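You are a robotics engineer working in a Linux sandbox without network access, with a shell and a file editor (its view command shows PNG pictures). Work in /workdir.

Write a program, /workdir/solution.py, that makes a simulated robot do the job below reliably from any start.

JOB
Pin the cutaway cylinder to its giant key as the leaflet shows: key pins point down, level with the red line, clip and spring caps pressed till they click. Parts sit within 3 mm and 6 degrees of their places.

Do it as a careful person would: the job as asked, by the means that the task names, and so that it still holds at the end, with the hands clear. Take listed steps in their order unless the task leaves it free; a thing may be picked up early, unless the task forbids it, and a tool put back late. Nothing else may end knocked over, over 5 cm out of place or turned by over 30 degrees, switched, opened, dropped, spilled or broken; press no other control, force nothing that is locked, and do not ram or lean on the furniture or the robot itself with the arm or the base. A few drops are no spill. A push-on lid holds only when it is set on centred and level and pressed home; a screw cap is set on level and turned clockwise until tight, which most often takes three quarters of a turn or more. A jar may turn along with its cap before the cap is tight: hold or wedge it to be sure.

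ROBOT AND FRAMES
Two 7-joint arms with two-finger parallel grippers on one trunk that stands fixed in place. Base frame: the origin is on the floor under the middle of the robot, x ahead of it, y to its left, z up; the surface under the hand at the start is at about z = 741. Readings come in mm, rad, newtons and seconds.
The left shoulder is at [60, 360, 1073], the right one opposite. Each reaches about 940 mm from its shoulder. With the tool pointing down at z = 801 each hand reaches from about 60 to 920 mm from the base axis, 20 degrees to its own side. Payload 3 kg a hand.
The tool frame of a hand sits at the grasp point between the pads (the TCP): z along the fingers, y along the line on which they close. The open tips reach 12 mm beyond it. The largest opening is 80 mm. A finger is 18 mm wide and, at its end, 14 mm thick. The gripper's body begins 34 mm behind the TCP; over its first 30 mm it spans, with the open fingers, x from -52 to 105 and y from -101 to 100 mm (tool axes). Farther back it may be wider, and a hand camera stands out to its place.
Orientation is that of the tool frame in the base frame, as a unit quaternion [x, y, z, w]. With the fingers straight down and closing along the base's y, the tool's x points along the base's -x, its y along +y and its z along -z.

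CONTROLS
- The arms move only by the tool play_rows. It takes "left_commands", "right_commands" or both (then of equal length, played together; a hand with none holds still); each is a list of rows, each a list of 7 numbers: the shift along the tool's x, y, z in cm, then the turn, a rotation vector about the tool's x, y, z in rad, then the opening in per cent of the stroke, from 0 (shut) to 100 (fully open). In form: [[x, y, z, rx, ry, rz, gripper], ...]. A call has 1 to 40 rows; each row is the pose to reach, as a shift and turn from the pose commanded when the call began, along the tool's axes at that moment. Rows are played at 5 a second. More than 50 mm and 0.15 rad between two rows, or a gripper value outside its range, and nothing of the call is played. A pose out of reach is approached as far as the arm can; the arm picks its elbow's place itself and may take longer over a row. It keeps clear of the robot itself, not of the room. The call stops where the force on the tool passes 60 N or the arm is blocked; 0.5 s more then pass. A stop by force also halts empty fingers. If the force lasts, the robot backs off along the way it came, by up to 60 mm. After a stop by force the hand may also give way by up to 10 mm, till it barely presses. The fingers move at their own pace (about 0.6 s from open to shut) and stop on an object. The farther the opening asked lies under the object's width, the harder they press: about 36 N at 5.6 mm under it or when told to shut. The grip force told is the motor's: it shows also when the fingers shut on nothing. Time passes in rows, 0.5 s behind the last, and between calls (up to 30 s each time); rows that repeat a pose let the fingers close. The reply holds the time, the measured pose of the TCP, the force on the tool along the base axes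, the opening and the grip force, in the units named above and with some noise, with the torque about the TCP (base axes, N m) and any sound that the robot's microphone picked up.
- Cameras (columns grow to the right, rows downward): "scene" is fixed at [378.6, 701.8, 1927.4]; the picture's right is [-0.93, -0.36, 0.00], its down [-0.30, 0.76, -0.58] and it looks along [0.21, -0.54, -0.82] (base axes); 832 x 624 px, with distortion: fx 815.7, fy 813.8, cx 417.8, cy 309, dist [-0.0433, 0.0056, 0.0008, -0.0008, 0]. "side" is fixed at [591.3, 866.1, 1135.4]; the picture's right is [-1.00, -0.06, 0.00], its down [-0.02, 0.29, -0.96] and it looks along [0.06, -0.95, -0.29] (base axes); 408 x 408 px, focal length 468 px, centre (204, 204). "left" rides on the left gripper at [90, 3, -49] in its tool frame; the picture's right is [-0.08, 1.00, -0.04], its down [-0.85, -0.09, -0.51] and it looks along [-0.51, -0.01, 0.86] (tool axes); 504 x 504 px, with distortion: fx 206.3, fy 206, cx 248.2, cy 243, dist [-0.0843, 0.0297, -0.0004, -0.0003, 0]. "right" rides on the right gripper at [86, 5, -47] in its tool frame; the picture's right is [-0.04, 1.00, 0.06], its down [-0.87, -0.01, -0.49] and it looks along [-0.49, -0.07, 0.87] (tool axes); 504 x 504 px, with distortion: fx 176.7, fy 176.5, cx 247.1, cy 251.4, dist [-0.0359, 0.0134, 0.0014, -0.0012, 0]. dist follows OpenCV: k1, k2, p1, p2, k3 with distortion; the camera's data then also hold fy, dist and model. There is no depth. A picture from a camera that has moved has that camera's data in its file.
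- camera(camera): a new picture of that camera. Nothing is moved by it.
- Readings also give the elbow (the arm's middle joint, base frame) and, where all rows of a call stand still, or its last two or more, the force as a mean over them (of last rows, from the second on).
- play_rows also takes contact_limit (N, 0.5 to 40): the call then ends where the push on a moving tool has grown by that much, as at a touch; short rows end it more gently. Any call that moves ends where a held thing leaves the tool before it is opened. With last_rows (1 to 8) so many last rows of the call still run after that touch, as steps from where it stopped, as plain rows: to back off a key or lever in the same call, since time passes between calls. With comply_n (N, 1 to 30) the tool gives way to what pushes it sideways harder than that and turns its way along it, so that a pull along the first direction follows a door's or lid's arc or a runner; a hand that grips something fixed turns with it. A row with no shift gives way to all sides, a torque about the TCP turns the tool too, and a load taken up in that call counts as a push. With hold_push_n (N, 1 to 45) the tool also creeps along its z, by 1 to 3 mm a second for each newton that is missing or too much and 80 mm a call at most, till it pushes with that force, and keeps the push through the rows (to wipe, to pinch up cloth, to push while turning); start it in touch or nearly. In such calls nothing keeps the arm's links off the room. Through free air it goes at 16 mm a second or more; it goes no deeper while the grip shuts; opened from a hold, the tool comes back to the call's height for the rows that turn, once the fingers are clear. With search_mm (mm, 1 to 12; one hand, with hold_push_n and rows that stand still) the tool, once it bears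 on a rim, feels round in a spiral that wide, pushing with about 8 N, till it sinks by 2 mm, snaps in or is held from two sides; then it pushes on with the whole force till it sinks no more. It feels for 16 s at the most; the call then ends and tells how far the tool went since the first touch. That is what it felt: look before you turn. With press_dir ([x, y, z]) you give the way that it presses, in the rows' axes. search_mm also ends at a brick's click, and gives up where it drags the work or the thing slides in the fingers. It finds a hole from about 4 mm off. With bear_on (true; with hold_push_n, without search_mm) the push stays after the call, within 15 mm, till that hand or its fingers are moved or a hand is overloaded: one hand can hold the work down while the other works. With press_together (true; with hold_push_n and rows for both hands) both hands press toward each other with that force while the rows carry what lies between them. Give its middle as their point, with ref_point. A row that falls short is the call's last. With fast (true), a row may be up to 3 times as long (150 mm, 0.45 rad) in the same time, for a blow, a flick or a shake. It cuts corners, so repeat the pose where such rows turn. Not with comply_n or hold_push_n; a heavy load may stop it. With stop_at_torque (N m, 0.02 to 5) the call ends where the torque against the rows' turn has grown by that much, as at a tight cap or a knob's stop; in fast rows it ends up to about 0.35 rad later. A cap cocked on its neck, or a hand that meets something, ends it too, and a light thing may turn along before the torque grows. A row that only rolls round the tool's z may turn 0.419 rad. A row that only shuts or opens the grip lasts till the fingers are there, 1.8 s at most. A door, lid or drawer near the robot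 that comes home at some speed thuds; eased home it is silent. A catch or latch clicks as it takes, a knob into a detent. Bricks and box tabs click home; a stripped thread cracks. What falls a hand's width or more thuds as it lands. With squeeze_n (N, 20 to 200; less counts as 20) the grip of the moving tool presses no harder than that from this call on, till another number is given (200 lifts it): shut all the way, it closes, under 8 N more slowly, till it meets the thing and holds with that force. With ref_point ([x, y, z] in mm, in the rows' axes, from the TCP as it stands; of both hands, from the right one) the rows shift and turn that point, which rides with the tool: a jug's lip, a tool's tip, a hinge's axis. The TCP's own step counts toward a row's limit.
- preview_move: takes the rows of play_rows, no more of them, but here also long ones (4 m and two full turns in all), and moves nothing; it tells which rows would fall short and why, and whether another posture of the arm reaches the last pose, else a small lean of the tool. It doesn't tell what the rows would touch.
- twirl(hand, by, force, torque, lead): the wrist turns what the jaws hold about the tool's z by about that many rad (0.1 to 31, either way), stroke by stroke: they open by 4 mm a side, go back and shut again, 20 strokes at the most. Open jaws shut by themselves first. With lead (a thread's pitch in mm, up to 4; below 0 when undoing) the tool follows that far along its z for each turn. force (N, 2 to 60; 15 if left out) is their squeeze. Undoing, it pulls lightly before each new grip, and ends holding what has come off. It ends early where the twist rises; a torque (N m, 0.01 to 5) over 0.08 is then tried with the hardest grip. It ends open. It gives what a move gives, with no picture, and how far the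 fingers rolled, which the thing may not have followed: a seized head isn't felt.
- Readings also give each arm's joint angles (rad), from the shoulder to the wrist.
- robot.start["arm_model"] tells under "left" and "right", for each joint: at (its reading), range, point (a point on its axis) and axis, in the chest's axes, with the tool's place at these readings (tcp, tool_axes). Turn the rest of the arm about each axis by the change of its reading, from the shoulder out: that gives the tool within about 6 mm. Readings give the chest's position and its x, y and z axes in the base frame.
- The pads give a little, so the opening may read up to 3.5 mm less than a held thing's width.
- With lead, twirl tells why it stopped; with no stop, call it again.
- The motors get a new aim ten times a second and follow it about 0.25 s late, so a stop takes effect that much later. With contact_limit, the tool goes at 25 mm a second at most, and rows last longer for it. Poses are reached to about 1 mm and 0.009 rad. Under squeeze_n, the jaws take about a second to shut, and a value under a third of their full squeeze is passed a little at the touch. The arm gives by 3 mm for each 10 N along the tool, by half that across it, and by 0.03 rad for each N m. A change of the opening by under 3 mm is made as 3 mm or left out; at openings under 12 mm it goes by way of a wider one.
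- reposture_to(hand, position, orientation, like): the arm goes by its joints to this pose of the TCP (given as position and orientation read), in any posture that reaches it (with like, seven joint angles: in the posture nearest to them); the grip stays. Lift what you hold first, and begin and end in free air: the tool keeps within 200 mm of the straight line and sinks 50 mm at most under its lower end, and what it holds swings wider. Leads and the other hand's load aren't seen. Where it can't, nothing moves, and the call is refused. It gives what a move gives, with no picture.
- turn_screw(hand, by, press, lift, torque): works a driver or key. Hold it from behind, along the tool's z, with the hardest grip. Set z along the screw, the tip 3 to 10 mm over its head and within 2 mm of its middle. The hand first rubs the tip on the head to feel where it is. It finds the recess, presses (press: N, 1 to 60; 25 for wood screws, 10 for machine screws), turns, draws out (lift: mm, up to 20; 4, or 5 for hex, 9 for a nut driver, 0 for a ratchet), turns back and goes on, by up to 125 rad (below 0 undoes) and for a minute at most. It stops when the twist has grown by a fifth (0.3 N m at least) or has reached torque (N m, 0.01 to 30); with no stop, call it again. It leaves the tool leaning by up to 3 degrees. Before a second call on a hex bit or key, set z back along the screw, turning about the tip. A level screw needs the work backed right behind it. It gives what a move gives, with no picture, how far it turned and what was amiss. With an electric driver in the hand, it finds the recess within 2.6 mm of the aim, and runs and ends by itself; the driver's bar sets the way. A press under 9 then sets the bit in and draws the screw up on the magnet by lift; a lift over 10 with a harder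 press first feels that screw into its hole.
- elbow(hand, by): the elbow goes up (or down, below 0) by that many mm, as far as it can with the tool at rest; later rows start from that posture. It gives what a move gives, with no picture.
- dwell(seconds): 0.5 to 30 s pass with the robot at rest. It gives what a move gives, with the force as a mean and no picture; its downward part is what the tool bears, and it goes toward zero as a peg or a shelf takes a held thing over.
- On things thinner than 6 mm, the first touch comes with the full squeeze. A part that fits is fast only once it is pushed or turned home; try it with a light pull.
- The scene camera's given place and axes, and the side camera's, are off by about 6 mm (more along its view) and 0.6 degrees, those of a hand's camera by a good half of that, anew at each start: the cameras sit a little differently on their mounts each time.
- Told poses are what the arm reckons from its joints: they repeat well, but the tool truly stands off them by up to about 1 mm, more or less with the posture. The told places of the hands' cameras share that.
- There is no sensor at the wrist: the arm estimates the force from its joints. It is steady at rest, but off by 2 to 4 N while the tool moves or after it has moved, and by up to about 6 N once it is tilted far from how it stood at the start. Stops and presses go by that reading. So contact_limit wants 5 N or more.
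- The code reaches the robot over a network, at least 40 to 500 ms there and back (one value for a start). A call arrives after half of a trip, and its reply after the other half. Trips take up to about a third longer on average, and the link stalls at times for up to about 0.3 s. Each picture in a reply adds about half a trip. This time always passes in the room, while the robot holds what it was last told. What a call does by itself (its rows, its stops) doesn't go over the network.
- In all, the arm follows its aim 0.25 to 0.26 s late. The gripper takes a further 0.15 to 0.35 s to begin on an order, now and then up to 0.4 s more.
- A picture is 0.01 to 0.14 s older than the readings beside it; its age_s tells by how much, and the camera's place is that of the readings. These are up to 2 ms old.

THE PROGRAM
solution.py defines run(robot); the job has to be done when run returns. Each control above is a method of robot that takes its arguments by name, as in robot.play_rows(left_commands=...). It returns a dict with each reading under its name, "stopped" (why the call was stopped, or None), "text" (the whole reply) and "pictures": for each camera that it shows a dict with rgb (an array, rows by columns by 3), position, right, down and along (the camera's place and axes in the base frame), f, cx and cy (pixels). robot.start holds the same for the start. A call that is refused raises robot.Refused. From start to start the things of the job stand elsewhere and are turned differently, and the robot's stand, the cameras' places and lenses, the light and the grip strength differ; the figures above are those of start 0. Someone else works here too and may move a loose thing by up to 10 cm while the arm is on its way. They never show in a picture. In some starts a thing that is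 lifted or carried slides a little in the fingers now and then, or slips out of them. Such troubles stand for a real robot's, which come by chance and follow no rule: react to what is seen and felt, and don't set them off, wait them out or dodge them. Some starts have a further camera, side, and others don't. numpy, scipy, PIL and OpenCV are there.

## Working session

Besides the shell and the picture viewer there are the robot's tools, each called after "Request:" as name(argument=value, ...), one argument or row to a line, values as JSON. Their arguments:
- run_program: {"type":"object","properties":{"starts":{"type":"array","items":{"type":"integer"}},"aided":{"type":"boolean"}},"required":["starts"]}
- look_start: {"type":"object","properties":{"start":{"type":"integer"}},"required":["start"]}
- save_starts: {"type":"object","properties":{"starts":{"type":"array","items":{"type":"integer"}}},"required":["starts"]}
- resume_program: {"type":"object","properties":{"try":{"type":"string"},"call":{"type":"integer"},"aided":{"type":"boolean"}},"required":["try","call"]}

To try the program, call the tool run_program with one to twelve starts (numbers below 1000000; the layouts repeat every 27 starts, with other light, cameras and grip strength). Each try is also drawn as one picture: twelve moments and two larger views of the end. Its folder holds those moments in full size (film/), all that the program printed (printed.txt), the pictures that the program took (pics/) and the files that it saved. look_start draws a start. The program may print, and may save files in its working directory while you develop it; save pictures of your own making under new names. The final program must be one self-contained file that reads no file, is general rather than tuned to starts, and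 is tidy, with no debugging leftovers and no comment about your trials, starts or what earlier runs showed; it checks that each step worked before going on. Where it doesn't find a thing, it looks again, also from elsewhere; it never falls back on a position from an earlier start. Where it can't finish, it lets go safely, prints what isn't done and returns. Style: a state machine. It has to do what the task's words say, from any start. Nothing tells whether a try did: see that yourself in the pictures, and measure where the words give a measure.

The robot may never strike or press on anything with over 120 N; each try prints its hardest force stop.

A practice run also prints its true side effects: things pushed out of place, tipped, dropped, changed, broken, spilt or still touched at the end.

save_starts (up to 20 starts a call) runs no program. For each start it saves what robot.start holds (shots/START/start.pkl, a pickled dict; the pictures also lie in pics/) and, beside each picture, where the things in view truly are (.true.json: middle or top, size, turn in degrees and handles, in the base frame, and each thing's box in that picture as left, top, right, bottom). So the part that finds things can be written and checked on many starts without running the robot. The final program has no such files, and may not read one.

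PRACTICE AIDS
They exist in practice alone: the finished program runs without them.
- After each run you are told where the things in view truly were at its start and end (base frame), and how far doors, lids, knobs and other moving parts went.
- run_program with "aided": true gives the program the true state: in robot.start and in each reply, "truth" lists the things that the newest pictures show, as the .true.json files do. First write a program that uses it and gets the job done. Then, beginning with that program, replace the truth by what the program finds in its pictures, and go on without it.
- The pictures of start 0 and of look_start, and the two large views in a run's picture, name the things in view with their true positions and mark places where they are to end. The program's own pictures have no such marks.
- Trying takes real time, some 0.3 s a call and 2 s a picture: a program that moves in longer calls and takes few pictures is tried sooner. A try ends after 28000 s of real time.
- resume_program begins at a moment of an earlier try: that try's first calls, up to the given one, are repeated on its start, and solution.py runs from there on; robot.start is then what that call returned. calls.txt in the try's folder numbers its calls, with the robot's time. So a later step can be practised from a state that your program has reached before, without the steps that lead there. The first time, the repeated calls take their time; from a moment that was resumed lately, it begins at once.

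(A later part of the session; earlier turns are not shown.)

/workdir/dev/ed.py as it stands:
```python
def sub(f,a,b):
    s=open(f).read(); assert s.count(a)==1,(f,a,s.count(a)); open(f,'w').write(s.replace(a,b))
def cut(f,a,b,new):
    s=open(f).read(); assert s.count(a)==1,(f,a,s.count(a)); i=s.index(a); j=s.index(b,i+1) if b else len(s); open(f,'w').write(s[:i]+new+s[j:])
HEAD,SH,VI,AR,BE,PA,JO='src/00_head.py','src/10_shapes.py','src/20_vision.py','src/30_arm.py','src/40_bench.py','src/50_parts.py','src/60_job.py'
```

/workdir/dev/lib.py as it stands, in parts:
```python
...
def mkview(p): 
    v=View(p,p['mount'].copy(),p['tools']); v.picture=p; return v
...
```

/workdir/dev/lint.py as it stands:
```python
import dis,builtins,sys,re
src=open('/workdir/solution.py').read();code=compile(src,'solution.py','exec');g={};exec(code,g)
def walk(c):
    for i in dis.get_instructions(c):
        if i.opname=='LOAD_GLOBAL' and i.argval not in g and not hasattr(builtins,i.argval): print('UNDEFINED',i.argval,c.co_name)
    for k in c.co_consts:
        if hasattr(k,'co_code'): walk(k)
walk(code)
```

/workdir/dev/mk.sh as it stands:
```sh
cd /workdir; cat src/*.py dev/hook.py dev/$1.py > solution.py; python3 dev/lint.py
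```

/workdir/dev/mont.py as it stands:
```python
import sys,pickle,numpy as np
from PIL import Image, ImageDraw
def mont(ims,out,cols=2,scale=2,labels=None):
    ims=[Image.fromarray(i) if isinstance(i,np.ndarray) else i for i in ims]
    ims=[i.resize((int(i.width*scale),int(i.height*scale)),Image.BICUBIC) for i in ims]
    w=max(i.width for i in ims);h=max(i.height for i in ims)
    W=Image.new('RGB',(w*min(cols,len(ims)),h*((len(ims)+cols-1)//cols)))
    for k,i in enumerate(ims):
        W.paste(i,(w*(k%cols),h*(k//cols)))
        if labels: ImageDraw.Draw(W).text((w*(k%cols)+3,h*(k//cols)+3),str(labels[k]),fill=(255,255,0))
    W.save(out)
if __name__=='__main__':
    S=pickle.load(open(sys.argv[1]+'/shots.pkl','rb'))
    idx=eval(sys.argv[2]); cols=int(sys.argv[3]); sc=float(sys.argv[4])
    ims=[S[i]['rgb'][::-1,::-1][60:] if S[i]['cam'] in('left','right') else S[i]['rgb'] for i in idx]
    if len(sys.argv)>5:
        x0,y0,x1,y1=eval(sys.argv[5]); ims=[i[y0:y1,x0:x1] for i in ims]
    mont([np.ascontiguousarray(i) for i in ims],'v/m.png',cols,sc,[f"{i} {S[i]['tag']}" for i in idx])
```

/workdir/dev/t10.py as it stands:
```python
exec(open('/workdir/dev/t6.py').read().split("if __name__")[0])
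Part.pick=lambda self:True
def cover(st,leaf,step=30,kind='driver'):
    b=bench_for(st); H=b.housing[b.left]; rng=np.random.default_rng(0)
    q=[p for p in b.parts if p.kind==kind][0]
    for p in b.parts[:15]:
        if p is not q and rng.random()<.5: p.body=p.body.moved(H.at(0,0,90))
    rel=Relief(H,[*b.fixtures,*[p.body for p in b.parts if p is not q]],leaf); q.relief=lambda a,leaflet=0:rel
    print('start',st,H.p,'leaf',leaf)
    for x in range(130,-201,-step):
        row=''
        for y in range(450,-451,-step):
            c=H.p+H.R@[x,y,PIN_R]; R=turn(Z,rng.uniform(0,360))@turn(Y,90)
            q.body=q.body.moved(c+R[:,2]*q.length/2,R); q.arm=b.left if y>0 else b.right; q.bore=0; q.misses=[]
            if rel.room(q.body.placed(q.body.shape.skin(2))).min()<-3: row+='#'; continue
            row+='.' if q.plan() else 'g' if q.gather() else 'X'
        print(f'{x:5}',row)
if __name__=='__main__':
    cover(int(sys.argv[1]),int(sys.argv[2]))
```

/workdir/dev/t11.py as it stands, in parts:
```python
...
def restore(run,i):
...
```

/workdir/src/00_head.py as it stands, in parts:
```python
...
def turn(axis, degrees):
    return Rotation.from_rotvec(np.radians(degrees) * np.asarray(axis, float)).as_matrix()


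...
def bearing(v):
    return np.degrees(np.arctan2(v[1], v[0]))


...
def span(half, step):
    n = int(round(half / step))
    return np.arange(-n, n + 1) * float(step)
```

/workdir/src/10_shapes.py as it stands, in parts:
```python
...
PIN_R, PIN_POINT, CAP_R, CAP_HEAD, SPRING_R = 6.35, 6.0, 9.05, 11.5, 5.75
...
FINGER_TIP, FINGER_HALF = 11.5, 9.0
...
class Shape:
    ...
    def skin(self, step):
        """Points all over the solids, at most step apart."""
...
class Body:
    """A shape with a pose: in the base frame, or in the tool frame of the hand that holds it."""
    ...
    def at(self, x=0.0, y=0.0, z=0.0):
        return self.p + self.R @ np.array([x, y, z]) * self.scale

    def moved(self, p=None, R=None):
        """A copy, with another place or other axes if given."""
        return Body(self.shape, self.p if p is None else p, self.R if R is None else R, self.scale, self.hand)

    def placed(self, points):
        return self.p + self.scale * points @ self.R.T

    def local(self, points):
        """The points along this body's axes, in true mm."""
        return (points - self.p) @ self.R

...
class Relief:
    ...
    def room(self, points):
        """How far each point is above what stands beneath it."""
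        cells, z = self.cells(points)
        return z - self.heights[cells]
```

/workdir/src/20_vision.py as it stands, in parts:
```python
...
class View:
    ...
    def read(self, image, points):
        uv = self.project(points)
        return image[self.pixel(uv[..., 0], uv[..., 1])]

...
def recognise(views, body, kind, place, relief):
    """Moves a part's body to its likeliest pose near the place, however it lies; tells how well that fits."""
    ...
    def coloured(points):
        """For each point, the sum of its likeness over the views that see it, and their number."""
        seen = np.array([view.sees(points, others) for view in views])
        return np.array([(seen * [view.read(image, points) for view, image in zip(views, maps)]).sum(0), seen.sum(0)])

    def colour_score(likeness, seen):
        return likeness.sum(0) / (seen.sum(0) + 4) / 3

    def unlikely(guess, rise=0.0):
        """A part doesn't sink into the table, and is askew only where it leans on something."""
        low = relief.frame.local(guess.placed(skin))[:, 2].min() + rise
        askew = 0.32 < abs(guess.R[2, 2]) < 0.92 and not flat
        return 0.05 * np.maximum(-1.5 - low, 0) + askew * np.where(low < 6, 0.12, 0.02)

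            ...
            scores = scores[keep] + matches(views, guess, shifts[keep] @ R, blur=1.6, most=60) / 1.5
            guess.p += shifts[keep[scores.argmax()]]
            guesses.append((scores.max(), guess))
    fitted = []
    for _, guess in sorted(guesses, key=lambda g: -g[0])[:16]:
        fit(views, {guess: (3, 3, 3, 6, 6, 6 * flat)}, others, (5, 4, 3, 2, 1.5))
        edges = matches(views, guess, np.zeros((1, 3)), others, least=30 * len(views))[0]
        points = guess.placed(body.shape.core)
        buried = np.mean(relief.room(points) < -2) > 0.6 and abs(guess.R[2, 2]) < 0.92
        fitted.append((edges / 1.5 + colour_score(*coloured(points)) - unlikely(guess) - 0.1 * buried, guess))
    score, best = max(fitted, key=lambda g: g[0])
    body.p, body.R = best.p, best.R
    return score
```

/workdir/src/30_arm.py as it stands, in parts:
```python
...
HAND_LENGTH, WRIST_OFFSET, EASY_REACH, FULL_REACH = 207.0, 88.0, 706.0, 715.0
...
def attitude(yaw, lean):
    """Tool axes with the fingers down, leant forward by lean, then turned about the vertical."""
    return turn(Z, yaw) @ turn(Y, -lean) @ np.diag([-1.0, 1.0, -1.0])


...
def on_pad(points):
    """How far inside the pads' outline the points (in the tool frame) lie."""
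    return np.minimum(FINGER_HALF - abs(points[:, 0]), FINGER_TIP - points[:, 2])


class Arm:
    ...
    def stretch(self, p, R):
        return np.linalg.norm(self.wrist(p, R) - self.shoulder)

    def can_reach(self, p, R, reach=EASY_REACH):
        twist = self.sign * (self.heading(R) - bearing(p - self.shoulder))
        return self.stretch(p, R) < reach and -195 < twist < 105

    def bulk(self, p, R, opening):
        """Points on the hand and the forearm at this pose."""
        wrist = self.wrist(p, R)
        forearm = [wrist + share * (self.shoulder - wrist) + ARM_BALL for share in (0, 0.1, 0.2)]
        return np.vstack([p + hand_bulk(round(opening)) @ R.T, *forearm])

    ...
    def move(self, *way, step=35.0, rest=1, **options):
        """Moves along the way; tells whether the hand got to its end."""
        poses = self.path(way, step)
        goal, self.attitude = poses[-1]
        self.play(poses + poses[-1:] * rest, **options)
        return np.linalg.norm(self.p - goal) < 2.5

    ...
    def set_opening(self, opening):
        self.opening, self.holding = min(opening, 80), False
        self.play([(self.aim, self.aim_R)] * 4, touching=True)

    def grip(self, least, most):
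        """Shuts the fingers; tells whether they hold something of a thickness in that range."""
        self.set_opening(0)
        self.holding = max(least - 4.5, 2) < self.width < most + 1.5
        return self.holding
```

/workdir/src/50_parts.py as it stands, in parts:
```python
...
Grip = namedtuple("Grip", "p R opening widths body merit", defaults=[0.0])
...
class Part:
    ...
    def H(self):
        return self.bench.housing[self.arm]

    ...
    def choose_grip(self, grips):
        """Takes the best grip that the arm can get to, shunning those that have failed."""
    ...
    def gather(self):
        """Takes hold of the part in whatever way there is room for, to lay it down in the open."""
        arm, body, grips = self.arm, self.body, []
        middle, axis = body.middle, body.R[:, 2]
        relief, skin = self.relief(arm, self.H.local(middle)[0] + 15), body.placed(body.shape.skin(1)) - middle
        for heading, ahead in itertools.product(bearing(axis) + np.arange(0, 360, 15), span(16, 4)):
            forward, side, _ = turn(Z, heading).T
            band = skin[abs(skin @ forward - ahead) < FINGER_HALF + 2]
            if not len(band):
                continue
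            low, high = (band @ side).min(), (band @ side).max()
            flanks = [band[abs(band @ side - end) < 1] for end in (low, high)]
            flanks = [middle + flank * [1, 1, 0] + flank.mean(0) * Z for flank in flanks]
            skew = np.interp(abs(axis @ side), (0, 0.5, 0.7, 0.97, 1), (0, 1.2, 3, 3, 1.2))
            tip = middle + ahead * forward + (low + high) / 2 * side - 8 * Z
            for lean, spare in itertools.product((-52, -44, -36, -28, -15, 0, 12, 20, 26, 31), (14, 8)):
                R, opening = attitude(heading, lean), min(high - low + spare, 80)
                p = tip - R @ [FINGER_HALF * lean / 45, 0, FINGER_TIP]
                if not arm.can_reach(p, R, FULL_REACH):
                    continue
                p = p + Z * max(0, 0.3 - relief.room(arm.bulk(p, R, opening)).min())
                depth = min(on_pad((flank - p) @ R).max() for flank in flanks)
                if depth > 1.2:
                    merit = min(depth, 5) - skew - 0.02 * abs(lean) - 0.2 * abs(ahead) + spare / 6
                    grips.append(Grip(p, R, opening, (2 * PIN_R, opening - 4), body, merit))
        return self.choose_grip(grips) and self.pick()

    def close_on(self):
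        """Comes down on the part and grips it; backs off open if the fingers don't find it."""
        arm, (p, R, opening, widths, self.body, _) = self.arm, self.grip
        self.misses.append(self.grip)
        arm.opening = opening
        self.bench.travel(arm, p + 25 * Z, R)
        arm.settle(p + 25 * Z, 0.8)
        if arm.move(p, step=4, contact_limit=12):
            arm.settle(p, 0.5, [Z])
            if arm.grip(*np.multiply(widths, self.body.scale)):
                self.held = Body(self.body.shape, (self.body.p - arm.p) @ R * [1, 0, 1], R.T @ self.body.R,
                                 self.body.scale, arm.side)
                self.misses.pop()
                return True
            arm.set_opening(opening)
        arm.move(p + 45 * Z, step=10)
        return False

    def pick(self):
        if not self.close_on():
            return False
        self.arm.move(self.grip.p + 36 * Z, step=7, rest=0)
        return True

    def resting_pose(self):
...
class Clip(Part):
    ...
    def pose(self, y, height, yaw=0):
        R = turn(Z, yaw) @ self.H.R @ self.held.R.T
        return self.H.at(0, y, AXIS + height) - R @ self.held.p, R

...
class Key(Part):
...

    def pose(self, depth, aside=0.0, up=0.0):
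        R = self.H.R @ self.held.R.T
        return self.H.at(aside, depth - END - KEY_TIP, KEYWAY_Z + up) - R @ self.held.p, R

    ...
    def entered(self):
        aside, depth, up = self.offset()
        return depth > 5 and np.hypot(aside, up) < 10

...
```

Request:
run_program(
  starts=[112,113,114,115,116,117,118,119],
)

```text
start 112: the program ran to its end; ended at 1556 s after 653 calls; force stops 4, the hardest at 120 N; side effects: the hand isn't clear of cy driver4; picture: runs/024_start112/film.png
truly, at the start (base frame, mm): giant key middle [689.0, -214.0, 775.0], turned -86.0 degrees; red key pin middle [860.0, -291.0, 757.0], turned -86.0 degrees; driver pin middle [760.0, 266.0, 755.0], turned -86.0 degrees; green key pin middle [763.0, 223.0, 763.0], turned -86.0 degrees; driver pin middle [754.0, 351.0, 755.0], turned -86.0 degrees; blue key pin middle [666.0, 388.0, 759.0], turned -86.0 degrees; driver pin middle [757.0, 309.0, 755.0], turned -86.0 degrees; purple key pin middle [854.0, -206.0, 765.0], turned -86.0 degrees; driver pin middle [675.0, 260.0, 755.0], turned -86.0 degrees; yellow key pin middle [669.0, 345.0, 761.0], turned -86.0 degrees; driver pin middle [848.0, -121.0, 755.0], turned -86.0 degrees; spring cap middle [672.0, 303.0, 761.0], turned -86.0 degrees; spring cap middle [851.0, -163.0, 761.0], turned -86.0 degrees; spring cap middle [678.0, 217.0, 761.0], turned -86.0 degrees; spring cap middle [857.0, -248.0, 761.0], turned -86.0 degrees; spring cap middle [751.0, 394.0, 761.0], turned -86.0 degrees
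truly, at the end (base frame, mm): giant key middle [752.0, 27.0, 788.0], turned -86.0 degrees; red key pin middle [746.0, 108.0, 811.0], turned -28.0 degrees; driver pin middle [765.0, 167.0, 747.0], turned 4.0 degrees; green key pin middle [748.0, 84.0, 806.0], turned 174.0 degrees; driver pin middle [754.0, 351.0, 755.0], turned -86.0 degrees; blue key pin middle [750.0, 60.0, 809.0], turned -146.0 degrees; driver pin middle [757.0, 309.0, 755.0], turned -86.0 degrees; purple key pin middle [751.0, 35.0, 804.0], turned -27.0 degrees; driver pin middle [746.0, 108.0, 835.0], turned -126.0 degrees; yellow key pin middle [753.0, 11.0, 807.0], turned -143.0 degrees; driver pin middle [754.0, 11.0, 835.0], turned -31.0 degrees; spring cap middle [672.0, 303.0, 761.0], turned -86.0 degrees; spring cap middle [851.0, -163.0, 761.0], turned -86.0 degrees; spring cap middle [678.0, 217.0, 761.0], turned -86.0 degrees; spring cap middle [857.0, -248.0, 761.0], turned -86.0 degrees; spring cap middle [751.0, 394.0, 761.0], turned -86.0 degrees

start 113: the program ran to its end; ended at 964 s after 517 calls; force stops 0; side effects: none; picture: runs/024_start113/film.png
truly, at the start (base frame, mm): giant key middle [680.0, -291.0, 767.0], turned -93.0 degrees; red key pin middle [806.0, 178.0, 749.0], turned -93.0 degrees; driver pin middle [812.0, 306.0, 748.0], turned -93.0 degrees; green key pin middle [727.0, 310.0, 755.0], turned -93.0 degrees; driver pin middle [810.0, 263.0, 748.0], turned -93.0 degrees; blue key pin middle [719.0, 139.0, 751.0], turned -93.0 degrees; driver pin middle [808.0, 221.0, 748.0], turned -93.0 degrees; purple key pin middle [723.0, 224.0, 757.0], turned -93.0 degrees; driver pin middle [842.0, -344.0, 748.0], turned -93.0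 degrees; yellow key pin middle [725.0, 267.0, 753.0], turned -93.0 degrees; driver pin middle [804.0, 135.0, 748.0], turned -93.0 degrees; spring cap middle [848.0, -216.0, 753.0], turned -93.0 degrees; spring cap middle [846.0, -259.0, 753.0], turned -93.0 degrees; spring cap middle [844.0, -302.0, 753.0], turned -93.0 degrees; spring cap middle [721.0, 182.0, 753.0], turned -93.0 degrees; spring cap middle [840.0, -387.0, 753.0], turned -93.0 degrees
truly, at the end (base frame, mm): giant key middle [771.0, -59.0, 780.0], turned -93.0 degrees; red key pin middle [773.0, 22.0, 804.0], turned -151.0 degrees; driver pin middle [770.0, -50.0, 828.0], turned -152.0 degrees; green key pin middle [773.0, -2.0, 798.0], turned -151.0 degrees; driver pin middle [771.0, -27.0, 828.0], turned -147.0 degrees; blue key pin middle [772.0, -26.0, 802.0], turned -150.0 degrees; driver pin middle [773.0, -2.0, 828.0], turned -151.0 degrees; purple key pin middle [771.0, -50.0, 796.0], turned -140.0 degrees; driver pin middle [769.0, -74.0, 828.0], turned -35.0 degrees; yellow key pin middle [770.0, -74.0, 800.0], turned -153.0 degrees; driver pin middle [773.0, 23.0, 828.0], turned 166.0 degrees; spring cap middle [773.0, -2.0, 856.0], turned -33.0 degrees; spring cap middle [772.0, -26.0, 856.0], turned -33.0 degrees; spring cap middle [770.0, -50.0, 856.0], turned -33.0 degrees; spring cap middle [774.0, 22.0, 856.0], turned -150.0 degrees; spring cap middle [769.0, -74.0, 856.0], turned -33.0 degrees

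start 114: the program ran to its end; ended at 981 s after 532 calls; force stops 0; side effects: none; picture: runs/024_start114/film.png
truly, at the start (base frame, mm): giant key middle [676.0, -299.0, 778.0], turned -93.0 degrees; red key pin middle [724.0, 173.0, 760.0], turned -93.0 degrees; driver pin middle [816.0, 296.0, 759.0], turned -93.0 degrees; green key pin middle [840.0, -312.0, 766.0], turned -93.0 degrees; driver pin middle [813.0, 253.0, 759.0], turned -93.0 degrees; blue key pin middle [845.0, -227.0, 762.0], turned -93.0 degrees; driver pin middle [811.0, 211.0, 759.0], turned -93.0 degrees; purple key pin middle [729.0, 258.0, 768.0], turned -93.0 degrees; driver pin middle [808.0, 168.0, 759.0], turned -93.0 degrees; yellow key pin middle [726.0, 216.0, 764.0], turned -93.0 degrees; driver pin middle [806.0, 126.0, 759.0], turned -93.0 degrees; spring cap middle [731.0, 301.0, 764.0], turned -93.0 degrees; spring cap middle [843.0, -269.0, 764.0], turned -93.0 degrees; spring cap middle [721.0, 131.0, 764.0], turned -93.0 degrees; spring cap middle [838.0, -354.0, 764.0], turned -93.0 degrees; spring cap middle [835.0, -397.0, 764.0], turned -93.0 degrees
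truly, at the end (base frame, mm): giant key middle [770.0, -68.0, 791.0], turned -93.0 degrees; red key pin middle [774.0, 13.0, 814.0], turned -153.0 degrees; driver pin middle [769.0, -83.0, 838.0], turned -150.0 degrees; green key pin middle [772.0, -11.0, 809.0], turned -38.0 degrees; driver pin middle [770.0, -59.0, 838.0], turned -152.0 degrees; blue key pin middle [771.0, -35.0, 812.0], turned -37.0 degrees; driver pin middle [771.0, -36.0, 838.0], turned -152.0 degrees; purple key pin middle [770.0, -59.0, 807.0], turned -153.0 degrees; driver pin middle [772.0, -11.0, 838.0], turned -149.0 degrees; yellow key pin middle [769.0, -84.0, 810.0], turned -168.0 degrees; driver pin middle [774.0, 12.0, 838.0], turned 171.0 degrees; spring cap middle [773.0, -11.0, 867.0], turned -148.0 degrees; spring cap middle [771.0, -35.0, 867.0], turned -33.0 degrees; spring cap middle [774.0, 13.0, 867.0], turned -153.0 degrees; spring cap middle [770.0, -59.0, 867.0], turned -34.0 degrees; spring cap middle [768.0, -83.0, 867.0], turned -39.0 degrees

start 115: the program ran to its end; ended at 1032 s after 523 calls; force stops 0; side effects: none; picture: runs/024_start115/film.png
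truly, at the start (base frame, mm): giant key middle [679.0, -243.0, 780.0], turned -89.0 degrees; red key pin middle [690.0, 317.0, 762.0], turned -89.0 degrees; driver pin middle [774.0, 361.0, 761.0], turned -89.0 degrees; green key pin middle [691.0, 231.0, 768.0], turned -89.0 degrees; driver pin middle [775.0, 318.0, 761.0], turned -89.0 degrees; blue key pin middle [845.0, -286.0, 764.0], turned -89.0 degrees; driver pin middle [689.0, 360.0, 761.0], turned -89.0 degrees; purple key pin middle [843.0, -158.0, 770.0], turned -89.0 degrees; driver pin middle [692.0, 189.0, 761.0], turned -89.0 degrees; yellow key pin middle [775.0, 276.0, 766.0], turned -89.0 degrees; driver pin middle [777.0, 190.0, 761.0], turned -89.0 degrees; spring cap middle [690.0, 274.0, 766.0], turned -89.0 degrees; spring cap middle [844.0, -201.0, 766.0], turned -89.0 degrees; spring cap middle [845.0, -243.0, 766.0], turned -89.0 degrees; spring cap middle [776.0, 233.0, 766.0], turned -89.0 degrees; spring cap middle [846.0, -329.0, 766.0], turned -89.0 degrees
truly, at the end (base frame, mm): giant key middle [756.0, -5.0, 793.0], turned -89.0 degrees; red key pin middle [754.0, 76.0, 816.0], turned -149.0 degrees; driver pin middle [755.0, -21.0, 840.0], turned -146.0 degrees; green key pin middle [754.0, 51.0, 811.0], turned -145.0 degrees; driver pin middle [756.0, 3.0, 840.0], turned -148.0 degrees; blue key pin middle [754.0, 27.0, 814.0], turned -33.0 degrees; driver pin middle [754.0, 51.0, 840.0], turned -146.0 degrees; purple key pin middle [755.0, 3.0, 809.0], turned -30.0 degrees; driver pin middle [754.0, 75.0, 840.0], turned -140.0 degrees; yellow key pin middle [755.0, -21.0, 813.0], turned -145.0 degrees; driver pin middle [754.0, 27.0, 840.0], turned 164.0 degrees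; spring cap middle [754.0, 75.0, 869.0], turned -146.0 degrees; spring cap middle [755.0, 27.0, 869.0], turned -36.0 degrees; spring cap middle [755.0, 3.0, 869.0], turned -30.0 degrees; spring cap middle [754.0, 51.0, 869.0], turned -147.0 degrees; spring cap middle [756.0, -21.0, 869.0], turned -29.0 degrees

start 116: the program ran to its end; ended at 957 s after 522 calls; force stops 0; side effects: none; picture: runs/024_start116/film.png
truly, at the start (base frame, mm): giant key middle [682.0, -216.0, 782.0], turned -88.0 degrees; red key pin middle [845.0, -167.0, 764.0], turned -88.0 degrees; driver pin middle [679.0, 346.0, 762.0], turned -88.0 degrees; green key pin middle [685.0, 213.0, 769.0], turned -88.0 degrees; driver pin middle [847.0, -212.0, 762.0], turned -88.0 degrees; blue key pin middle [849.0, -256.0, 765.0], turned -88.0 degrees; driver pin middle [681.0, 302.0, 762.0], turned -88.0 degrees; purple key pin middle [843.0, -123.0, 771.0], turned -88.0 degrees; driver pin middle [768.0, 261.0, 762.0], turned -88.0 degrees; yellow key pin middle [762.0, 394.0, 767.0], turned -88.0 degrees; driver pin middle [770.0, 217.0, 762.0], turned -88.0 degrees; spring cap middle [766.0, 305.0, 767.0], turned -88.0 degrees; spring cap middle [683.0, 258.0, 767.0], turned -88.0 degrees; spring cap middle [764.0, 350.0, 767.0], turned -88.0 degrees; spring cap middle [677.0, 391.0, 767.0], turned -88.0 degrees; spring cap middle [851.0, -300.0, 767.0], turned -88.0 degrees
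truly, at the end (base frame, mm): giant key middle [753.0, 23.0, 795.0], turned -88.0 degrees; red key pin middle [749.0, 107.0, 819.0], turned -30.0 degrees; driver pin middle [750.0, 82.0, 844.0], turned -122.0 degrees; green key pin middle [750.0, 82.0, 814.0], turned -150.0 degrees; driver pin middle [753.0, 7.0, 844.0], turned -36.0 degrees; blue key pin middle [750.0, 56.0, 817.0], turned -28.0 degrees; driver pin middle [750.0, 107.0, 844.0], turned -116.0 degrees; purple key pin middle [751.0, 32.0, 812.0], turned -35.0 degrees; driver pin middle [752.0, 32.0, 844.0], turned -121.0 degrees; yellow key pin middle [753.0, 7.0, 816.0], turned -140.0 degrees; driver pin middle [751.0, 56.0, 844.0], turned 171.0 degrees; spring cap middle [751.0, 57.0, 874.0], turned -147.0 degrees; spring cap middle [749.0, 107.0, 874.0], turned -147.0 degrees; spring cap middle [752.0, 32.0, 874.0], turned -148.0 degrees; spring cap middle [750.0, 82.0, 874.0], turned -148.0 degrees; spring cap middle [753.0, 7.0, 874.0], turned -28.0 degrees

start 117: the program ran to its end; ended at 973 s after 503 calls; force stops 0; side effects: none; picture: runs/024_start117/film.png
truly, at the start (base frame, mm): giant key middle [677.0, -207.0, 775.0], turned -88.0 degrees; red key pin middle [676.0, 397.0, 757.0], turned -88.0 degrees; driver pin middle [767.0, 227.0, 755.0], turned -88.0 degrees; green key pin middle [682.0, 224.0, 762.0], turned -88.0 degrees; driver pin middle [762.0, 357.0, 755.0], turned -88.0 degrees; blue key pin middle [841.0, -161.0, 759.0], turned -88.0 degrees; driver pin middle [764.0, 313.0, 755.0], turned -88.0 degrees; purple key pin middle [839.0, -118.0, 764.0], turned -88.0 degrees; driver pin middle [765.0, 270.0, 755.0], turned -88.0 degrees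; yellow key pin middle [844.0, -247.0, 760.0], turned -88.0 degrees; driver pin middle [680.0, 267.0, 755.0], turned -88.0 degrees; spring cap middle [760.0, 400.0, 760.0], turned -88.0 degrees; spring cap middle [679.0, 310.0, 760.0], turned -88.0 degrees; spring cap middle [842.0, -204.0, 760.0], turned -88.0 degrees; spring cap middle [677.0, 354.0, 760.0], turned -88.0 degrees; spring cap middle [845.0, -291.0, 760.0], turned -88.0 degrees
truly, at the end (base frame, mm): giant key middle [749.0, 32.0, 788.0], turned -88.0 degrees; red key pin middle [746.0, 113.0, 811.0], turned -136.0 degrees; driver pin middle [747.0, 88.0, 836.0], turned 172.0 degrees; green key pin middle [747.0, 89.0, 806.0], turned -132.0 degrees; driver pin middle [749.0, 16.0, 836.0], turned -117.0 degrees; blue key pin middle [747.0, 64.0, 809.0], turned -28.0 degrees; driver pin middle [748.0, 40.0, 836.0], turned -144.0 degrees; purple key pin middle [748.0, 40.0, 804.0], turned -30.0 degrees; driver pin middle [747.0, 64.0, 836.0], turned -148.0 degrees; yellow key pin middle [749.0, 16.0, 807.0], turned -9.0 degrees; driver pin middle [745.0, 113.0, 836.0], turned -122.0 degrees; spring cap middle [747.0, 65.0, 865.0], turned -148.0 degrees; spring cap middle [746.0, 114.0, 865.0], turned -167.0 degrees; spring cap middle [748.0, 40.0, 865.0], turned -29.0 degrees; spring cap middle [747.0, 89.0, 865.0], turned -148.0 degrees; spring cap middle [749.0, 16.0, 865.0], turned -28.0 degrees

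start 118: the program ran to its end; ended at 930 s after 525 calls; force stops 0; side effects: none; picture: runs/024_start118/film.png
truly, at the start (base frame, mm): giant key middle [649.0, -294.0, 782.0], turned -95.0 degrees; red key pin middle [802.0, 299.0, 764.0], turned -95.0 degrees; driver pin middle [799.0, 256.0, 762.0], turned -95.0 degrees; green key pin middle [707.0, 176.0, 769.0], turned -95.0 degrees; driver pin middle [703.0, 133.0, 762.0], turned -95.0 degrees; blue key pin middle [710.0, 219.0, 765.0], turned -95.0 degrees; driver pin middle [717.0, 306.0, 762.0], turned -95.0 degrees; purple key pin middle [806.0, -397.0, 771.0], turned -95.0 degrees; driver pin middle [792.0, 169.0, 762.0], turned -95.0 degrees; yellow key pin middle [809.0, -354.0, 767.0], turned -95.0 degrees; driver pin middle [714.0, 263.0, 762.0], turned -95.0 degrees; spring cap middle [820.0, -224.0, 767.0], turned -95.0 degrees; spring cap middle [816.0, -267.0, 767.0], turned -95.0 degrees; spring cap middle [813.0, -311.0, 767.0], turned -95.0 degrees; spring cap middle [788.0, 126.0, 767.0], turned -95.0 degrees; spring cap middle [795.0, 213.0, 767.0], turned -95.0 degrees
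truly, at the end (base frame, mm): giant key middle [748.0, -66.0, 795.0], turned -95.0 degrees; red key pin middle [754.0, 17.0, 818.0], turned -155.0 degrees; driver pin middle [746.0, -82.0, 843.0], turned -122.0 degrees; green key pin middle [752.0, -8.0, 813.0], turned -155.0 degrees; driver pin middle [753.0, 16.0, 843.0], turned -156.0 degrees; blue key pin middle [750.0, -33.0, 816.0], turned -144.0 degrees; driver pin middle [751.0, -32.0, 843.0], turned -144.0 degrees; purple key pin middle [748.0, -57.0, 811.0], turned -39.0 degrees; driver pin middle [748.0, -57.0, 843.0], turned -120.0 degrees; yellow key pin middle [746.0, -82.0, 815.0], turned -38.0 degrees; driver pin middle [752.0, -9.0, 843.0], turned -153.0 degrees; spring cap middle [750.0, -33.0, 872.0], turned -36.0 degrees; spring cap middle [748.0, -57.0, 872.0], turned -34.0 degrees; spring cap middle [746.0, -82.0, 872.0], turned -36.0 degrees; spring cap middle [754.0, 16.0, 872.0], turned 170.0 degrees; spring cap middle [752.0, -8.0, 872.0], turned -154.0 degrees

start 119: the program ran to its end; ended at 909 s after 522 calls; force stops 1, the hardest at 75 N; side effects: none; picture: runs/024_start119/film.png
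truly, at the start (base frame, mm): giant key middle [684.0, -254.0, 774.0], turned -92.0 degrees; red key pin middle [717.0, 218.0, 756.0], turned -92.0 degrees; driver pin middle [846.0, -350.0, 754.0], turned -92.0 degrees; green key pin middle [719.0, 307.0, 762.0], turned -92.0 degrees; driver pin middle [800.0, 172.0, 754.0], turned -92.0 degrees; blue key pin middle [720.0, 351.0, 758.0], turned -92.0 degrees; driver pin middle [803.0, 260.0, 754.0], turned -92.0 degrees; purple key pin middle [805.0, 348.0, 763.0], turned -92.0 degrees; driver pin middle [851.0, -173.0, 754.0], turned -92.0 degrees; yellow key pin middle [718.0, 262.0, 760.0], turned -92.0 degrees; driver pin middle [849.0, -261.0, 754.0], turned -92.0 degrees; spring cap middle [802.0, 216.0, 760.0], turned -92.0 degrees; spring cap middle [850.0, -217.0, 760.0], turned -92.0 degrees; spring cap middle [847.0, -306.0, 760.0], turned -92.0 degrees; spring cap middle [804.0, 304.0, 760.0], turned -92.0 degrees; spring cap middle [715.0, 174.0, 760.0], turned -92.0 degrees
truly, at the end (base frame, mm): giant key middle [771.0, -21.0, 788.0], turned -91.0 degrees; red key pin middle [772.0, 63.0, 812.0], turned -138.0 degrees; driver pin middle [769.0, -37.0, 836.0], turned -34.0 degrees; green key pin middle [772.0, 37.0, 806.0], turned -149.0 degrees; driver pin middle [772.0, 63.0, 836.0], turned 176.0 degrees; blue key pin middle [771.0, 12.0, 810.0], turned -152.0 degrees; driver pin middle [772.0, 38.0, 836.0], turned -119.0 degrees; purple key pin middle [770.0, -12.0, 804.0], turned -150.0 degrees; driver pin middle [771.0, 12.0, 836.0], turned -36.0 degrees; yellow key pin middle [769.0, -37.0, 808.0], turned -149.0 degrees; driver pin middle [771.0, -12.0, 836.0], turned -37.0 degrees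; spring cap middle [772.0, 38.0, 866.0], turned -152.0 degrees; spring cap middle [770.0, -12.0, 866.0], turned -32.0 degrees; spring cap middle [770.0, -37.0, 866.0], turned -32.0 degrees; spring cap middle [771.0, 13.0, 866.0], turned -152.0 degrees; spring cap middle [772.0, 63.0, 866.0], turned -148.0 degrees
```

```bash
cd /workdir; W=600 python3 dev/rec.py runs/024_* | cut -c1-520; grep -B4 -A3 "^ODD" runs/024_start119/log.txt | grep -v "^ODD" | cut -c1-260
```

```text
## runs/024_start112
* driver l g0/3 ODD-left S:align SEEK@64 i(24,206,16 z0.6)0.17 i(24,105,4 z-0.1)0.54 F:plan F:gather SEEK@73 i(23,105,7 z0.2)0.54 i(23,105,5 z-0.0)0.55 F:plan F:gather SEEK@82 i(25,106,6 z0.3)0.50 i(23,105,6 z-0.1)0.54 i(-16,-76,57 z1.0)0.48 i(-69,-311,21 z-0.0)0.12 i(-84,-218,7 z0.2)0.15 i(-97,-288,22 z-0.1)0.13 F:plan F:gather SEEK@106 i(23,106,6 z-0.0)0.51 i(23,105,5 z0.0)0.56 i(-17,-76,58 z1.0)0.48 i(-99,-217,18 z0.3)0.15 i(-76,-311,12 z1.0)0.14 i(-97,-286,21 z0.1)0.14 F:plan F:gather SEEK@130 i(23,105,5 z-0.0)
## runs/024_start113
## runs/024_start114
## runs/024_start115
## runs/024_start116
## runs/024_start117
## runs/024_start118
## runs/024_start119
* clip  G0.86/0.89 ODD
  [133.8] l at [0.09 91.94 113.41] err [0.09 0.04 1.82] [-0.36 -0.09 -0.07] f [-2.2  1.8  5.3] w 0.0 10
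  [136.4] l at [0.09 91.74 113.11] err [0.42 -0.43 8.52] [-0.21 -0.10 -0.15] f [-7.1  3.7 17.1] w 0.0 
  [139.0] l at [0.09 91.94 112.91] err [1.49 -0.79 15.32] [-0.53 -0.42 -0.11] f [-7.6  3.4 26.1] w 0.0 
  [140.5] l at [-1.16 94.22 107.31] err [1.43 1.00 16.72] [-0.28 -0.15 0.10] f [-0.1  0.4  0.5] w 1.8  heard: snap stopped in row 4 (left hand): the force on the tool passed its limit at 75 N (the readings are from after the stop); the commanded pose is now th
  [143.1] l at [-0.76 94.03 106.91] err [0.41 -0.26 6.60] [-0.45 -0.31 0.04] f [-5.   2.8 12.4] w 0.2 
proud 0.32 [-5.00 2.80 12.40]
  [144.7] l at [0.32 90.65 130.61] err [0.29 -1.26 -0.98] [-0.20 -0.23 0.11] f [ 0.6  1.8 -0.7] w 0.0 
```

```bash
cd /workdir && grep -n -B6 -A2 "passed its limit" runs/024_start112/log.txt | grep -v "ODD" | cut -c1-250 | head -50
```

```text
(no output)
```

```bash
cd /workdir && W=3000 python3 dev/rec.py runs/024_start112 | tail -1 | cut -c520-1600; tail -22 runs/024_start112/log.txt | grep -v "^ODD" | cut -c1-330; grep -o "stopped in row 4 (left hand): the force.*" runs/024_start119/log.txt | head -1
```

```text
)0.54 i(24,105,4 z0.1)0.56 i(-16,-77,58 z1.0)0.48 i(-73,-311,14 z1.0)0.21 i(-97,-225,21 z0.1)0.15 i(-84,-297,11 z-0.1)0.16 F:plan g180/-15 ODD B:gather LAY_DOWN@154 ODD B:lay_down LAY_DOWN@154 ODD-left S:lay_down SEEK@154 ODD B:seek ODD
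BLOCKED gather  call 635
STATE lay_down call 635 shot 154
  [1547.8] r at [-20.51 -71.40 62.64] err [-1.30 9.84 1.25] [0.00 0.00 0.00] f [ 8.  18.6  0.8] w 9.4 
  [1547.8] r at [-20.51 -71.40 62.64] err [134.90 -42.08 -102.92] [-0.15 -0.10 169.25] f [ 8.  18.6  0.8] w 9.4 
BLOCKED lay_down  call 638
STATE lay_down call 638 shot 154
  [1550.0] r at [-55.59 -62.31 67.54] err [99.26 -35.26 -98.01] [-3.90 3.21 140.49] f [-0.6  0.7  0.4] w 0.0  stopped in row 8 (right hand): the held thing left the tool; the commanded pose is now the measured one
SLIPPED lay_down  call 640
STATE review call 640 shot 154
FAILED review call 640 shot 154
STATE seek call 640 shot 154
  [1553.0] r at [-87.90 -36.56 78.74] err [-4.43 3.74 0.25] [1.49 -1.42 0.27] f [-16.8   0.9   2.7] w 0.0 
  [1553.0] r at [-87.90 -36.56 78.74] err [8.94 -2.30 -140.50] [-2.20 7.75 114.59] f [-16.8   0.9   2.7] w 0.0 
BLOCKED seek  call 642
  [1555.9] r at [-108.89 -4.94 93.04] err [-15.02 14.24 -10.65] [-0.96 1.82 5.55] f [-9.9  5.6  3.2] w 0.0 
  [1555.9] r at [-108.89 -4.94 93.04] err [-11.25 -15.80 -126.20] [1.36 11.41 92.84] f [-9.9  5.6  3.2] w 0.0 
Not done: driver pin, driver pin, driver pin, spring cap, spring cap, spring cap, spring cap, spring cap.
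stopped in row 4 (left hand): the force on the tool passed its limit at 75 N (the readings are from after the stop); the commanded pose is now the measured one
```

```bash
cd /workdir && grep -B14 "BLOCKED gather" runs/024_start112/log.txt | cut -c1-260; python3 dev/mont.py runs/024_start112 "[70,71,72,142,143,144]" 3 0.9
```

```text
  [1514.6] r at [-94.87 -301.77 56.94] err [-0.25 -0.54 -0.06] [-0.06 -0.10 0.10] f [-0.1  0.9 -0.5] w 80.1 14
  shot 153 right
inspect [-107.62 -279.03 6.78] 3 0.16 [-83.67 -296.63 10.98] [0.92 0.38 -0.08]
FAILED plan call 627 shot 154
STATE gather call 627 shot 154
grip 1 [-20.21 -75.82 62.08] 180.37 -15.00 26.41 2.30
  preview every row is in reach
  [1534.2] r at [-20.34 -76.52 162.74] err [-0.09 -0.70 -0.28] [-0.06 0.16 -0.15] f [-0.5 -0.2  0.1] w 26.0 
  [1538.2] r at [-20.73 -76.29 87.04] err [-0.49 -0.50 -0.04] [0.14 0.06 0.10] f [-1.5 -0.1  2.1] w 26.0 14
  [1540.5] r at [-20.39 -75.81 62.24] err [-0.19 0.00 0.16] [0.15 -0.06 0.10] f [-1.3 -0.4  1.1] w 26.0 12
  [1542.5] r at [-20.50 -71.30 62.54] err [-0.59 4.50 0.46] [0.05 -0.06 -0.03] f [1.  7.8 0.5] w 9.4 
  [1545.6] r at [-20.51 -71.40 62.64] err [-1.29 9.74 1.24] [0.00 -0.11 -0.00] f [ 7.9 18.9  0.7] w 9.4 
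  [1545.6] r at [-20.51 -71.40 62.64] err [-0.59 4.40 -35.44] [0.04 0.05 -0.03] f [ 7.9 18.9  0.7] w 9.4 
ODD right [-20.51 -71.40 62.64] [-0.59 4.40 -35.44]
BLOCKED gather  call 635
```

View /workdir/v/m.png

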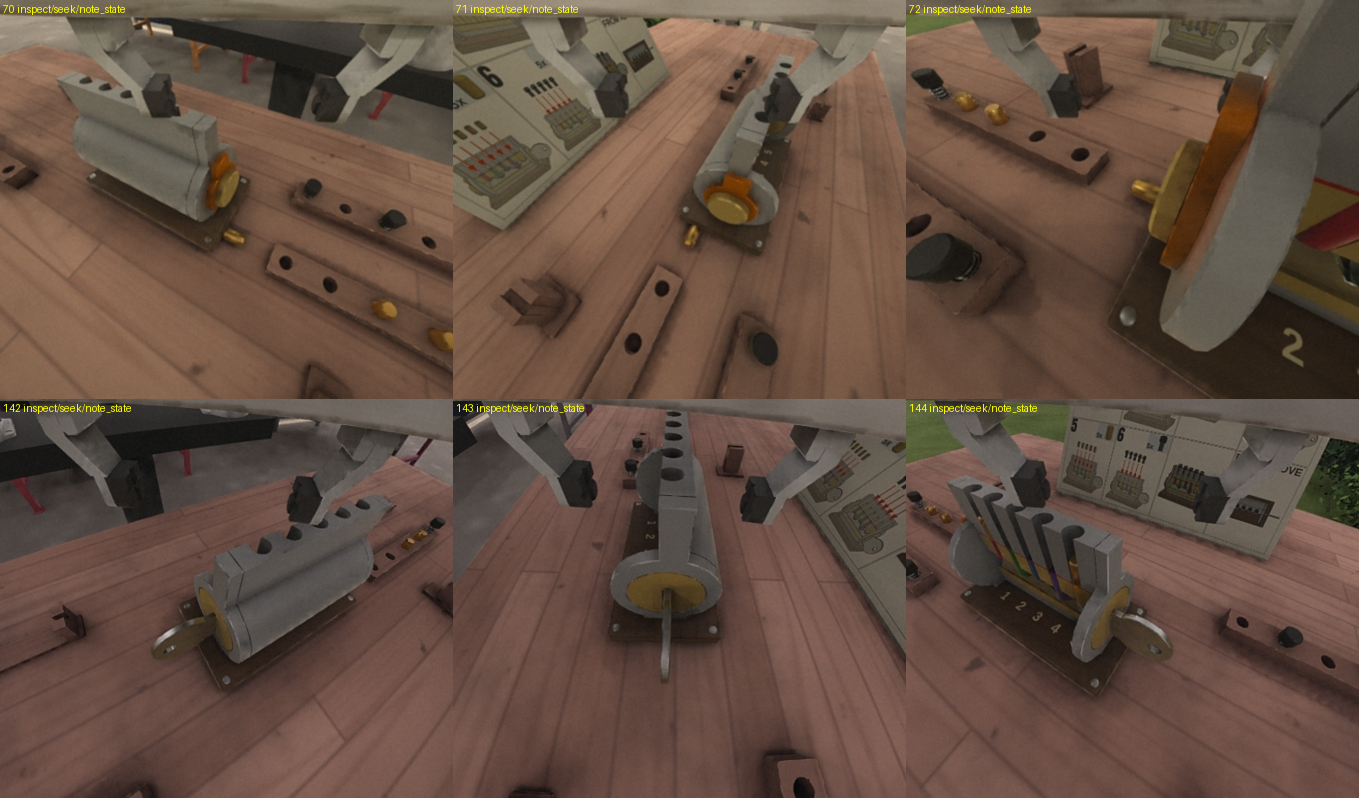

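```bash
cd /workdir && cat > dev/t16.py <<'E'
exec(open("/workdir/dev/t11.py").read().rsplit("if __"+"name",1)[0])
b,q,S=restore('024_start112',73); arm=q.arm; H=q.H; body=q.body
mid=body.middle; axis=body.R[:,2]; print(H.local(mid),axis@H.R)
relief=q.relief(arm,0); skin=body.placed(body.shape.skin(1))-mid; out=[]
for heading,ahead in itertools.product(H.yaw+np.arange(-130,-49,10),(-16,-12,-8,-4)):
    forward,side,_=turn(Z,heading).T
    band=skin[abs(skin@forward-ahead)<FINGER_HALF+2]; low,high=(band@side).min(),(band@side).max()
    flanks=[band[abs(band@side-end)<1] for end in (low,high)]; flanks=[mid+f*[1,1,0]+f.mean(0)*Z for f in flanks]
    tip=mid+ahead*forward+(low+high)/2*side-8*Z
    for lean in (12,16,20,23,26,31):
        R=attitude(heading,lean); op=high-low+8; p=tip-R@[FINGER_HALF*lean/45,0,FINGER_TIP]
        B=arm.bulk(p,R,op); r=relief.room(B); w=(B[r.argmin()]-p)@R; p=p+Z*max(0,.3-r.min())
        d=min(on_pad((f-p)@R).max() for f in flanks); out.append((d,heading-H.yaw,ahead,lean,arm.stretch(p,R),*w,*H.local(B[r.argmin()])))
for o in sorted(out,reverse=True)[:16]: print(np.round(o,1))
E
python3 dev/t16.py
```

```text
[ 23.68 105.18   4.44] [ 0.13  0.99 -0.07]
[   0.6 -100.   -12.    23.   646.3  113.   -18.   -60.    29.9  245.9   19.9]
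[  0.  -90.  -12.   23.  632.9 113.   -5.3 -60.   19.1 244.9  19.9]
[ -0.4 -90.  -16.   20.  633.8 -53.  -18.  -44.    6.7  86.6  68.1]
[  -0.5 -110.   -16.    20.   658.8    9.   -24.3   11.5    6.4  133.5   -5.3]
[  -0.6 -110.   -12.    23.   660.5    9.   -24.3   11.5    5.2  129.    -5.3]
[  -0.9 -110.   -16.    23.   660.6    9.   -24.3   11.5    6.2  132.9   -5.3]
[  -0.9 -110.   -12.    26.   662.5    9.   -24.3   11.5    5.   128.4   -5.2]
[  -1.  -100.   -16.    23.   646.   113.   -18.   -60.    30.6  249.9   19.9]
[  -1.2 -110.   -16.    26.   662.7    9.   -24.3   11.5    5.9  132.3   -5.2]
[ -1.3 -90.  -16.   23.  632.3 113.   -5.3 -60.   19.4 248.9  19.9]
[ -1.3 -70.  -16.   23.  608.    9.  -24.8  11.5  -3.4 116.6  -5.3]
[  -1.4 -100.   -16.    20.   645.7  -53.   -18.   -44.     2.4   90.1   68.1]
[ -1.6 -70.  -12.   26.  605.8   9.  -25.8  11.5  -3.8 111.6  -5.2]
[ -1.7 -70.  -16.   26.  604.5   9.  -24.8  11.5  -3.2 116.   -5.2]
[ -2.  -80.  -16.   23.  619.5 113.   20.  -60.   20.6 250.6  19.9]
[ -2.2 -60.  -16.   23.  597.9   9.  -24.8  11.5  -4.3 112.1  -5.3]
```

```bash
cd /workdir && cat > /tmp/e.py <<'E'
exec(open('dev/ed.py').read())
cut(PA,'''        for heading, ahead in itertools.product(bearing(axis)''','''        return self.choose_grip(grips) and self.pick()''','''        _, column, count = np.unique(np.rint(skin[:, :2] / 2), axis=0, return_inverse=True, return_counts=True)
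        waist = middle + np.transpose([np.bincount(column.ravel(), values) / count for values in skin.T])
        for heading, ahead in itertools.product(bearing(axis) + np.arange(0, 360, 10), span(16, 4)):
            forward, side, _ = turn(Z, heading).T
            band = skin[abs(skin @ forward - ahead) < FINGER_HALF + 4] @ side
            if not len(band):
                continue
            skew = np.interp(abs(axis @ side), (0, 0.5, 0.7, 0.97, 1), (0, 1.2, 3, 3, 1.2))
            tip = middle + ahead * forward + (band.min() + band.max()) / 2 * side - 8 * Z
            for lean, spare in itertools.product((-52, -44, -36, -28, -15, 0, 12, 19, 23, 27, 31), (14, 7)):
                R, opening = attitude(heading, lean), min(np.ptp(band) + spare, 80)
                p = tip - R @ [FINGER_HALF * lean / 45, 0, FINGER_TIP]
                if not arm.can_reach(p, R, FULL_REACH):
                    continue
                p = p + Z * max(0, 0.3 - relief.room(arm.bulk(p, R, opening)).min())
                depth = np.sort(on_pad((waist - p) @ R))[-16]
                if depth > 1:
                    merit = min(depth, 5) - skew - 0.02 * abs(lean) - 0.2 * abs(ahead) + spare / 6
                    grips.append(Grip(p, R, opening, (2 * PIN_R, opening - 4), body, merit))
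''')
sub(PA,'''            if arm.grip(*np.multiply(widths, self.body.scale)):
                self.held = Body(self.body.shape, (self.body.p - arm.p) @ R * [1, 0, 1], R.T @ self.body.R,
                                 self.body.scale, arm.side)
                self.misses.pop()
                return True
            arm.set_opening(opening)
        arm.move(p + 45 * Z, step=10)
        return False

    def pick(self):
        if not self.close_on():
            return False
        self.arm.move(self.grip.p + 36 * Z, step=7, rest=0)
        return True
''','''            if arm.grip(*np.multiply(widths, self.body.scale)):
                self.held = Body(self.body.shape, (self.body.p - arm.p) @ R * [1, 0, 1], R.T @ self.body.R,
                                 self.body.scale, arm.side)
                if self.lift():
                    self.misses.pop()
                    return True
            arm.set_opening(opening)
        arm.move(p + 45 * Z, step=5, contact_limit=20)
        return False

    def lift(self):
        return self.arm.move(self.grip.p + 38 * Z, step=5, contact_limit=15)
''')
sub(PA,'''    def close_on(self):
        """Comes down on the part and grips it; backs off open if the fingers don't find it."""''','''    def pick(self):
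        """Grips the part and lifts it; backs off open if it isn't there or doesn't come with a light pull."""''')
cut(PA,'''    def pick(self):
        if not self.close_on():''','    def pose(self, depth','''    def lift(self):
        return self.entered() or super().lift()

''')
sub(VI,'''    def unlikely(guess, rise=0.0):
        """A part doesn't sink into the table, and is askew only where it leans on something."""
        low = relief.frame.local(guess.placed(skin))[:, 2].min() + rise
''','''    def foot(guess):
        return relief.frame.local(guess.placed(skin))[:, 2].min()

    def unlikely(guess, rise=0.0):
        """A part doesn't sink into the table, and is askew only where it leans on something."""
        low = foot(guess) + rise
''')
sub(VI,'''        buried = np.mean(relief.room(points) < -2) > 0.6 and abs(guess.R[2, 2]) < 0.92
        fitted.append((edges / 1.5 + colour_score(*coloured(points)) - unlikely(guess) - 0.1 * buried, guess))''','''        in_rack = abs(guess.R[2, 2]) > 0.92 and foot(guess) < 10
        buried = np.mean(relief.room(points) < -2) > 0.6 and not in_rack
        fitted.append((edges / 1.5 + colour_score(*coloured(points)) - unlikely(guess) - 0.2 * buried, guess))''')
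sub(VI,'body.p, body.R = best.p, best.R','body.p, body.R = best.p - Z * min(foot(best), 0), best.R')
E
python3 /tmp/e.py; cat > /tmp/a.py <<'E'
exec(open("/workdir/dev/t11.py").read().rsplit("if __"+"name",1)[0])
def note(l,v): print(l,v); return v
b,q,S=restore('024_start112',73); q.body.p[2]+=1.8; t=time.time(); print(q.gather(),time.time()-t)
V=[mkview(s) for s in S[142:145]]; q.arm=b.right; bd=q.body.moved(); print(recognise(V,bd,'driver',q.H.at(-16,-77,58),q.relief(q.arm,0)),q.H.local(bd.middle))
E
python3 /tmp/a.py; for r in runs/01[47]* runs/02*; do awk '/===== key/{exit} /heard: snap/{print prev; exit} {if($0~/ w 0.[0-9] /){s=$0; sub(/.* f \[/,"",s); sub(/\].*/,"",s); n=split(s,a," "); prev=a[n]}}' $r/log.txt; done | sort -n | tr '\n' ' '
```

```text
grip (2, array([ 26.57, 117.12,  14.4 ]), np.float64(-107.39377398839603), np.float64(23.000000000000007), np.float64(26.36329243809956), np.float64(0.6089892089007567))
True 2.057377338409424
0.26731539694572065 [-14.6  -75.71  57.38]
-0.7 -0.6 -0.6 -0.4 -0.3 0. 0.3 0.7 0.7 0.8 1.1 1.2 2.2 2.8 4.5 5.9 6.4 6.9 7.4 7.6 7.8 8.5 8.7 9.1 11.2 16.4 16.4 17.5 22.2 26.1 
```

```bash
cd /workdir && sed -i 's/for y in range(450,-451,-step):/for y in range(390,-391,-step):/; s/for x in range(130,-201,-step):/for x in range(130,-111,-step):/' dev/t10.py && (timeout 550 python3 dev/t10.py 4 138 > /tmp/c1 & timeout 550 python3 dev/t10.py 4 240 > /tmp/c2; wait; paste /tmp/c1 /tmp/c2); sh dev/mk.sh d1
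```

```text
start 4 [749.9   61.93 740.22] leaf 138	start 4 [749.9   61.93 740.22] leaf 240
  130 gg##X#########X#X##g#g###gg	  130 g.ggg##gggggXXXXXXggggggggg
  100 ggggg##ggggXXXXXXXX#######g	  100 ggggg##gggggXXXXXgX#######g
   70 gggggg#gggXXXXXXXXg#######g	   70 gggggg#ggggXXXXXXXg#######g
   40 g########g#######ggggg..g..	   40 g########g#######ggggg..g..
   10 gg#######g########gggg.....	   10 gg#######g########gggg.....
  -20 gggggggggg#######Xggggg.gg.	  -20 gggggggggg#######Xggggg.gg.
  -50 .g#######g#######..gggg#.g.	  -50 .g#######g#######..gggg#.g.
  -80 .g#######.g..g..g.gg####gg.	  -80 .g#######.g..g..g.gg####gg.
 -110 .g.....g....g.g.g...gg.g...	 -110 .g.....g....g.g.g...gg.g...
```

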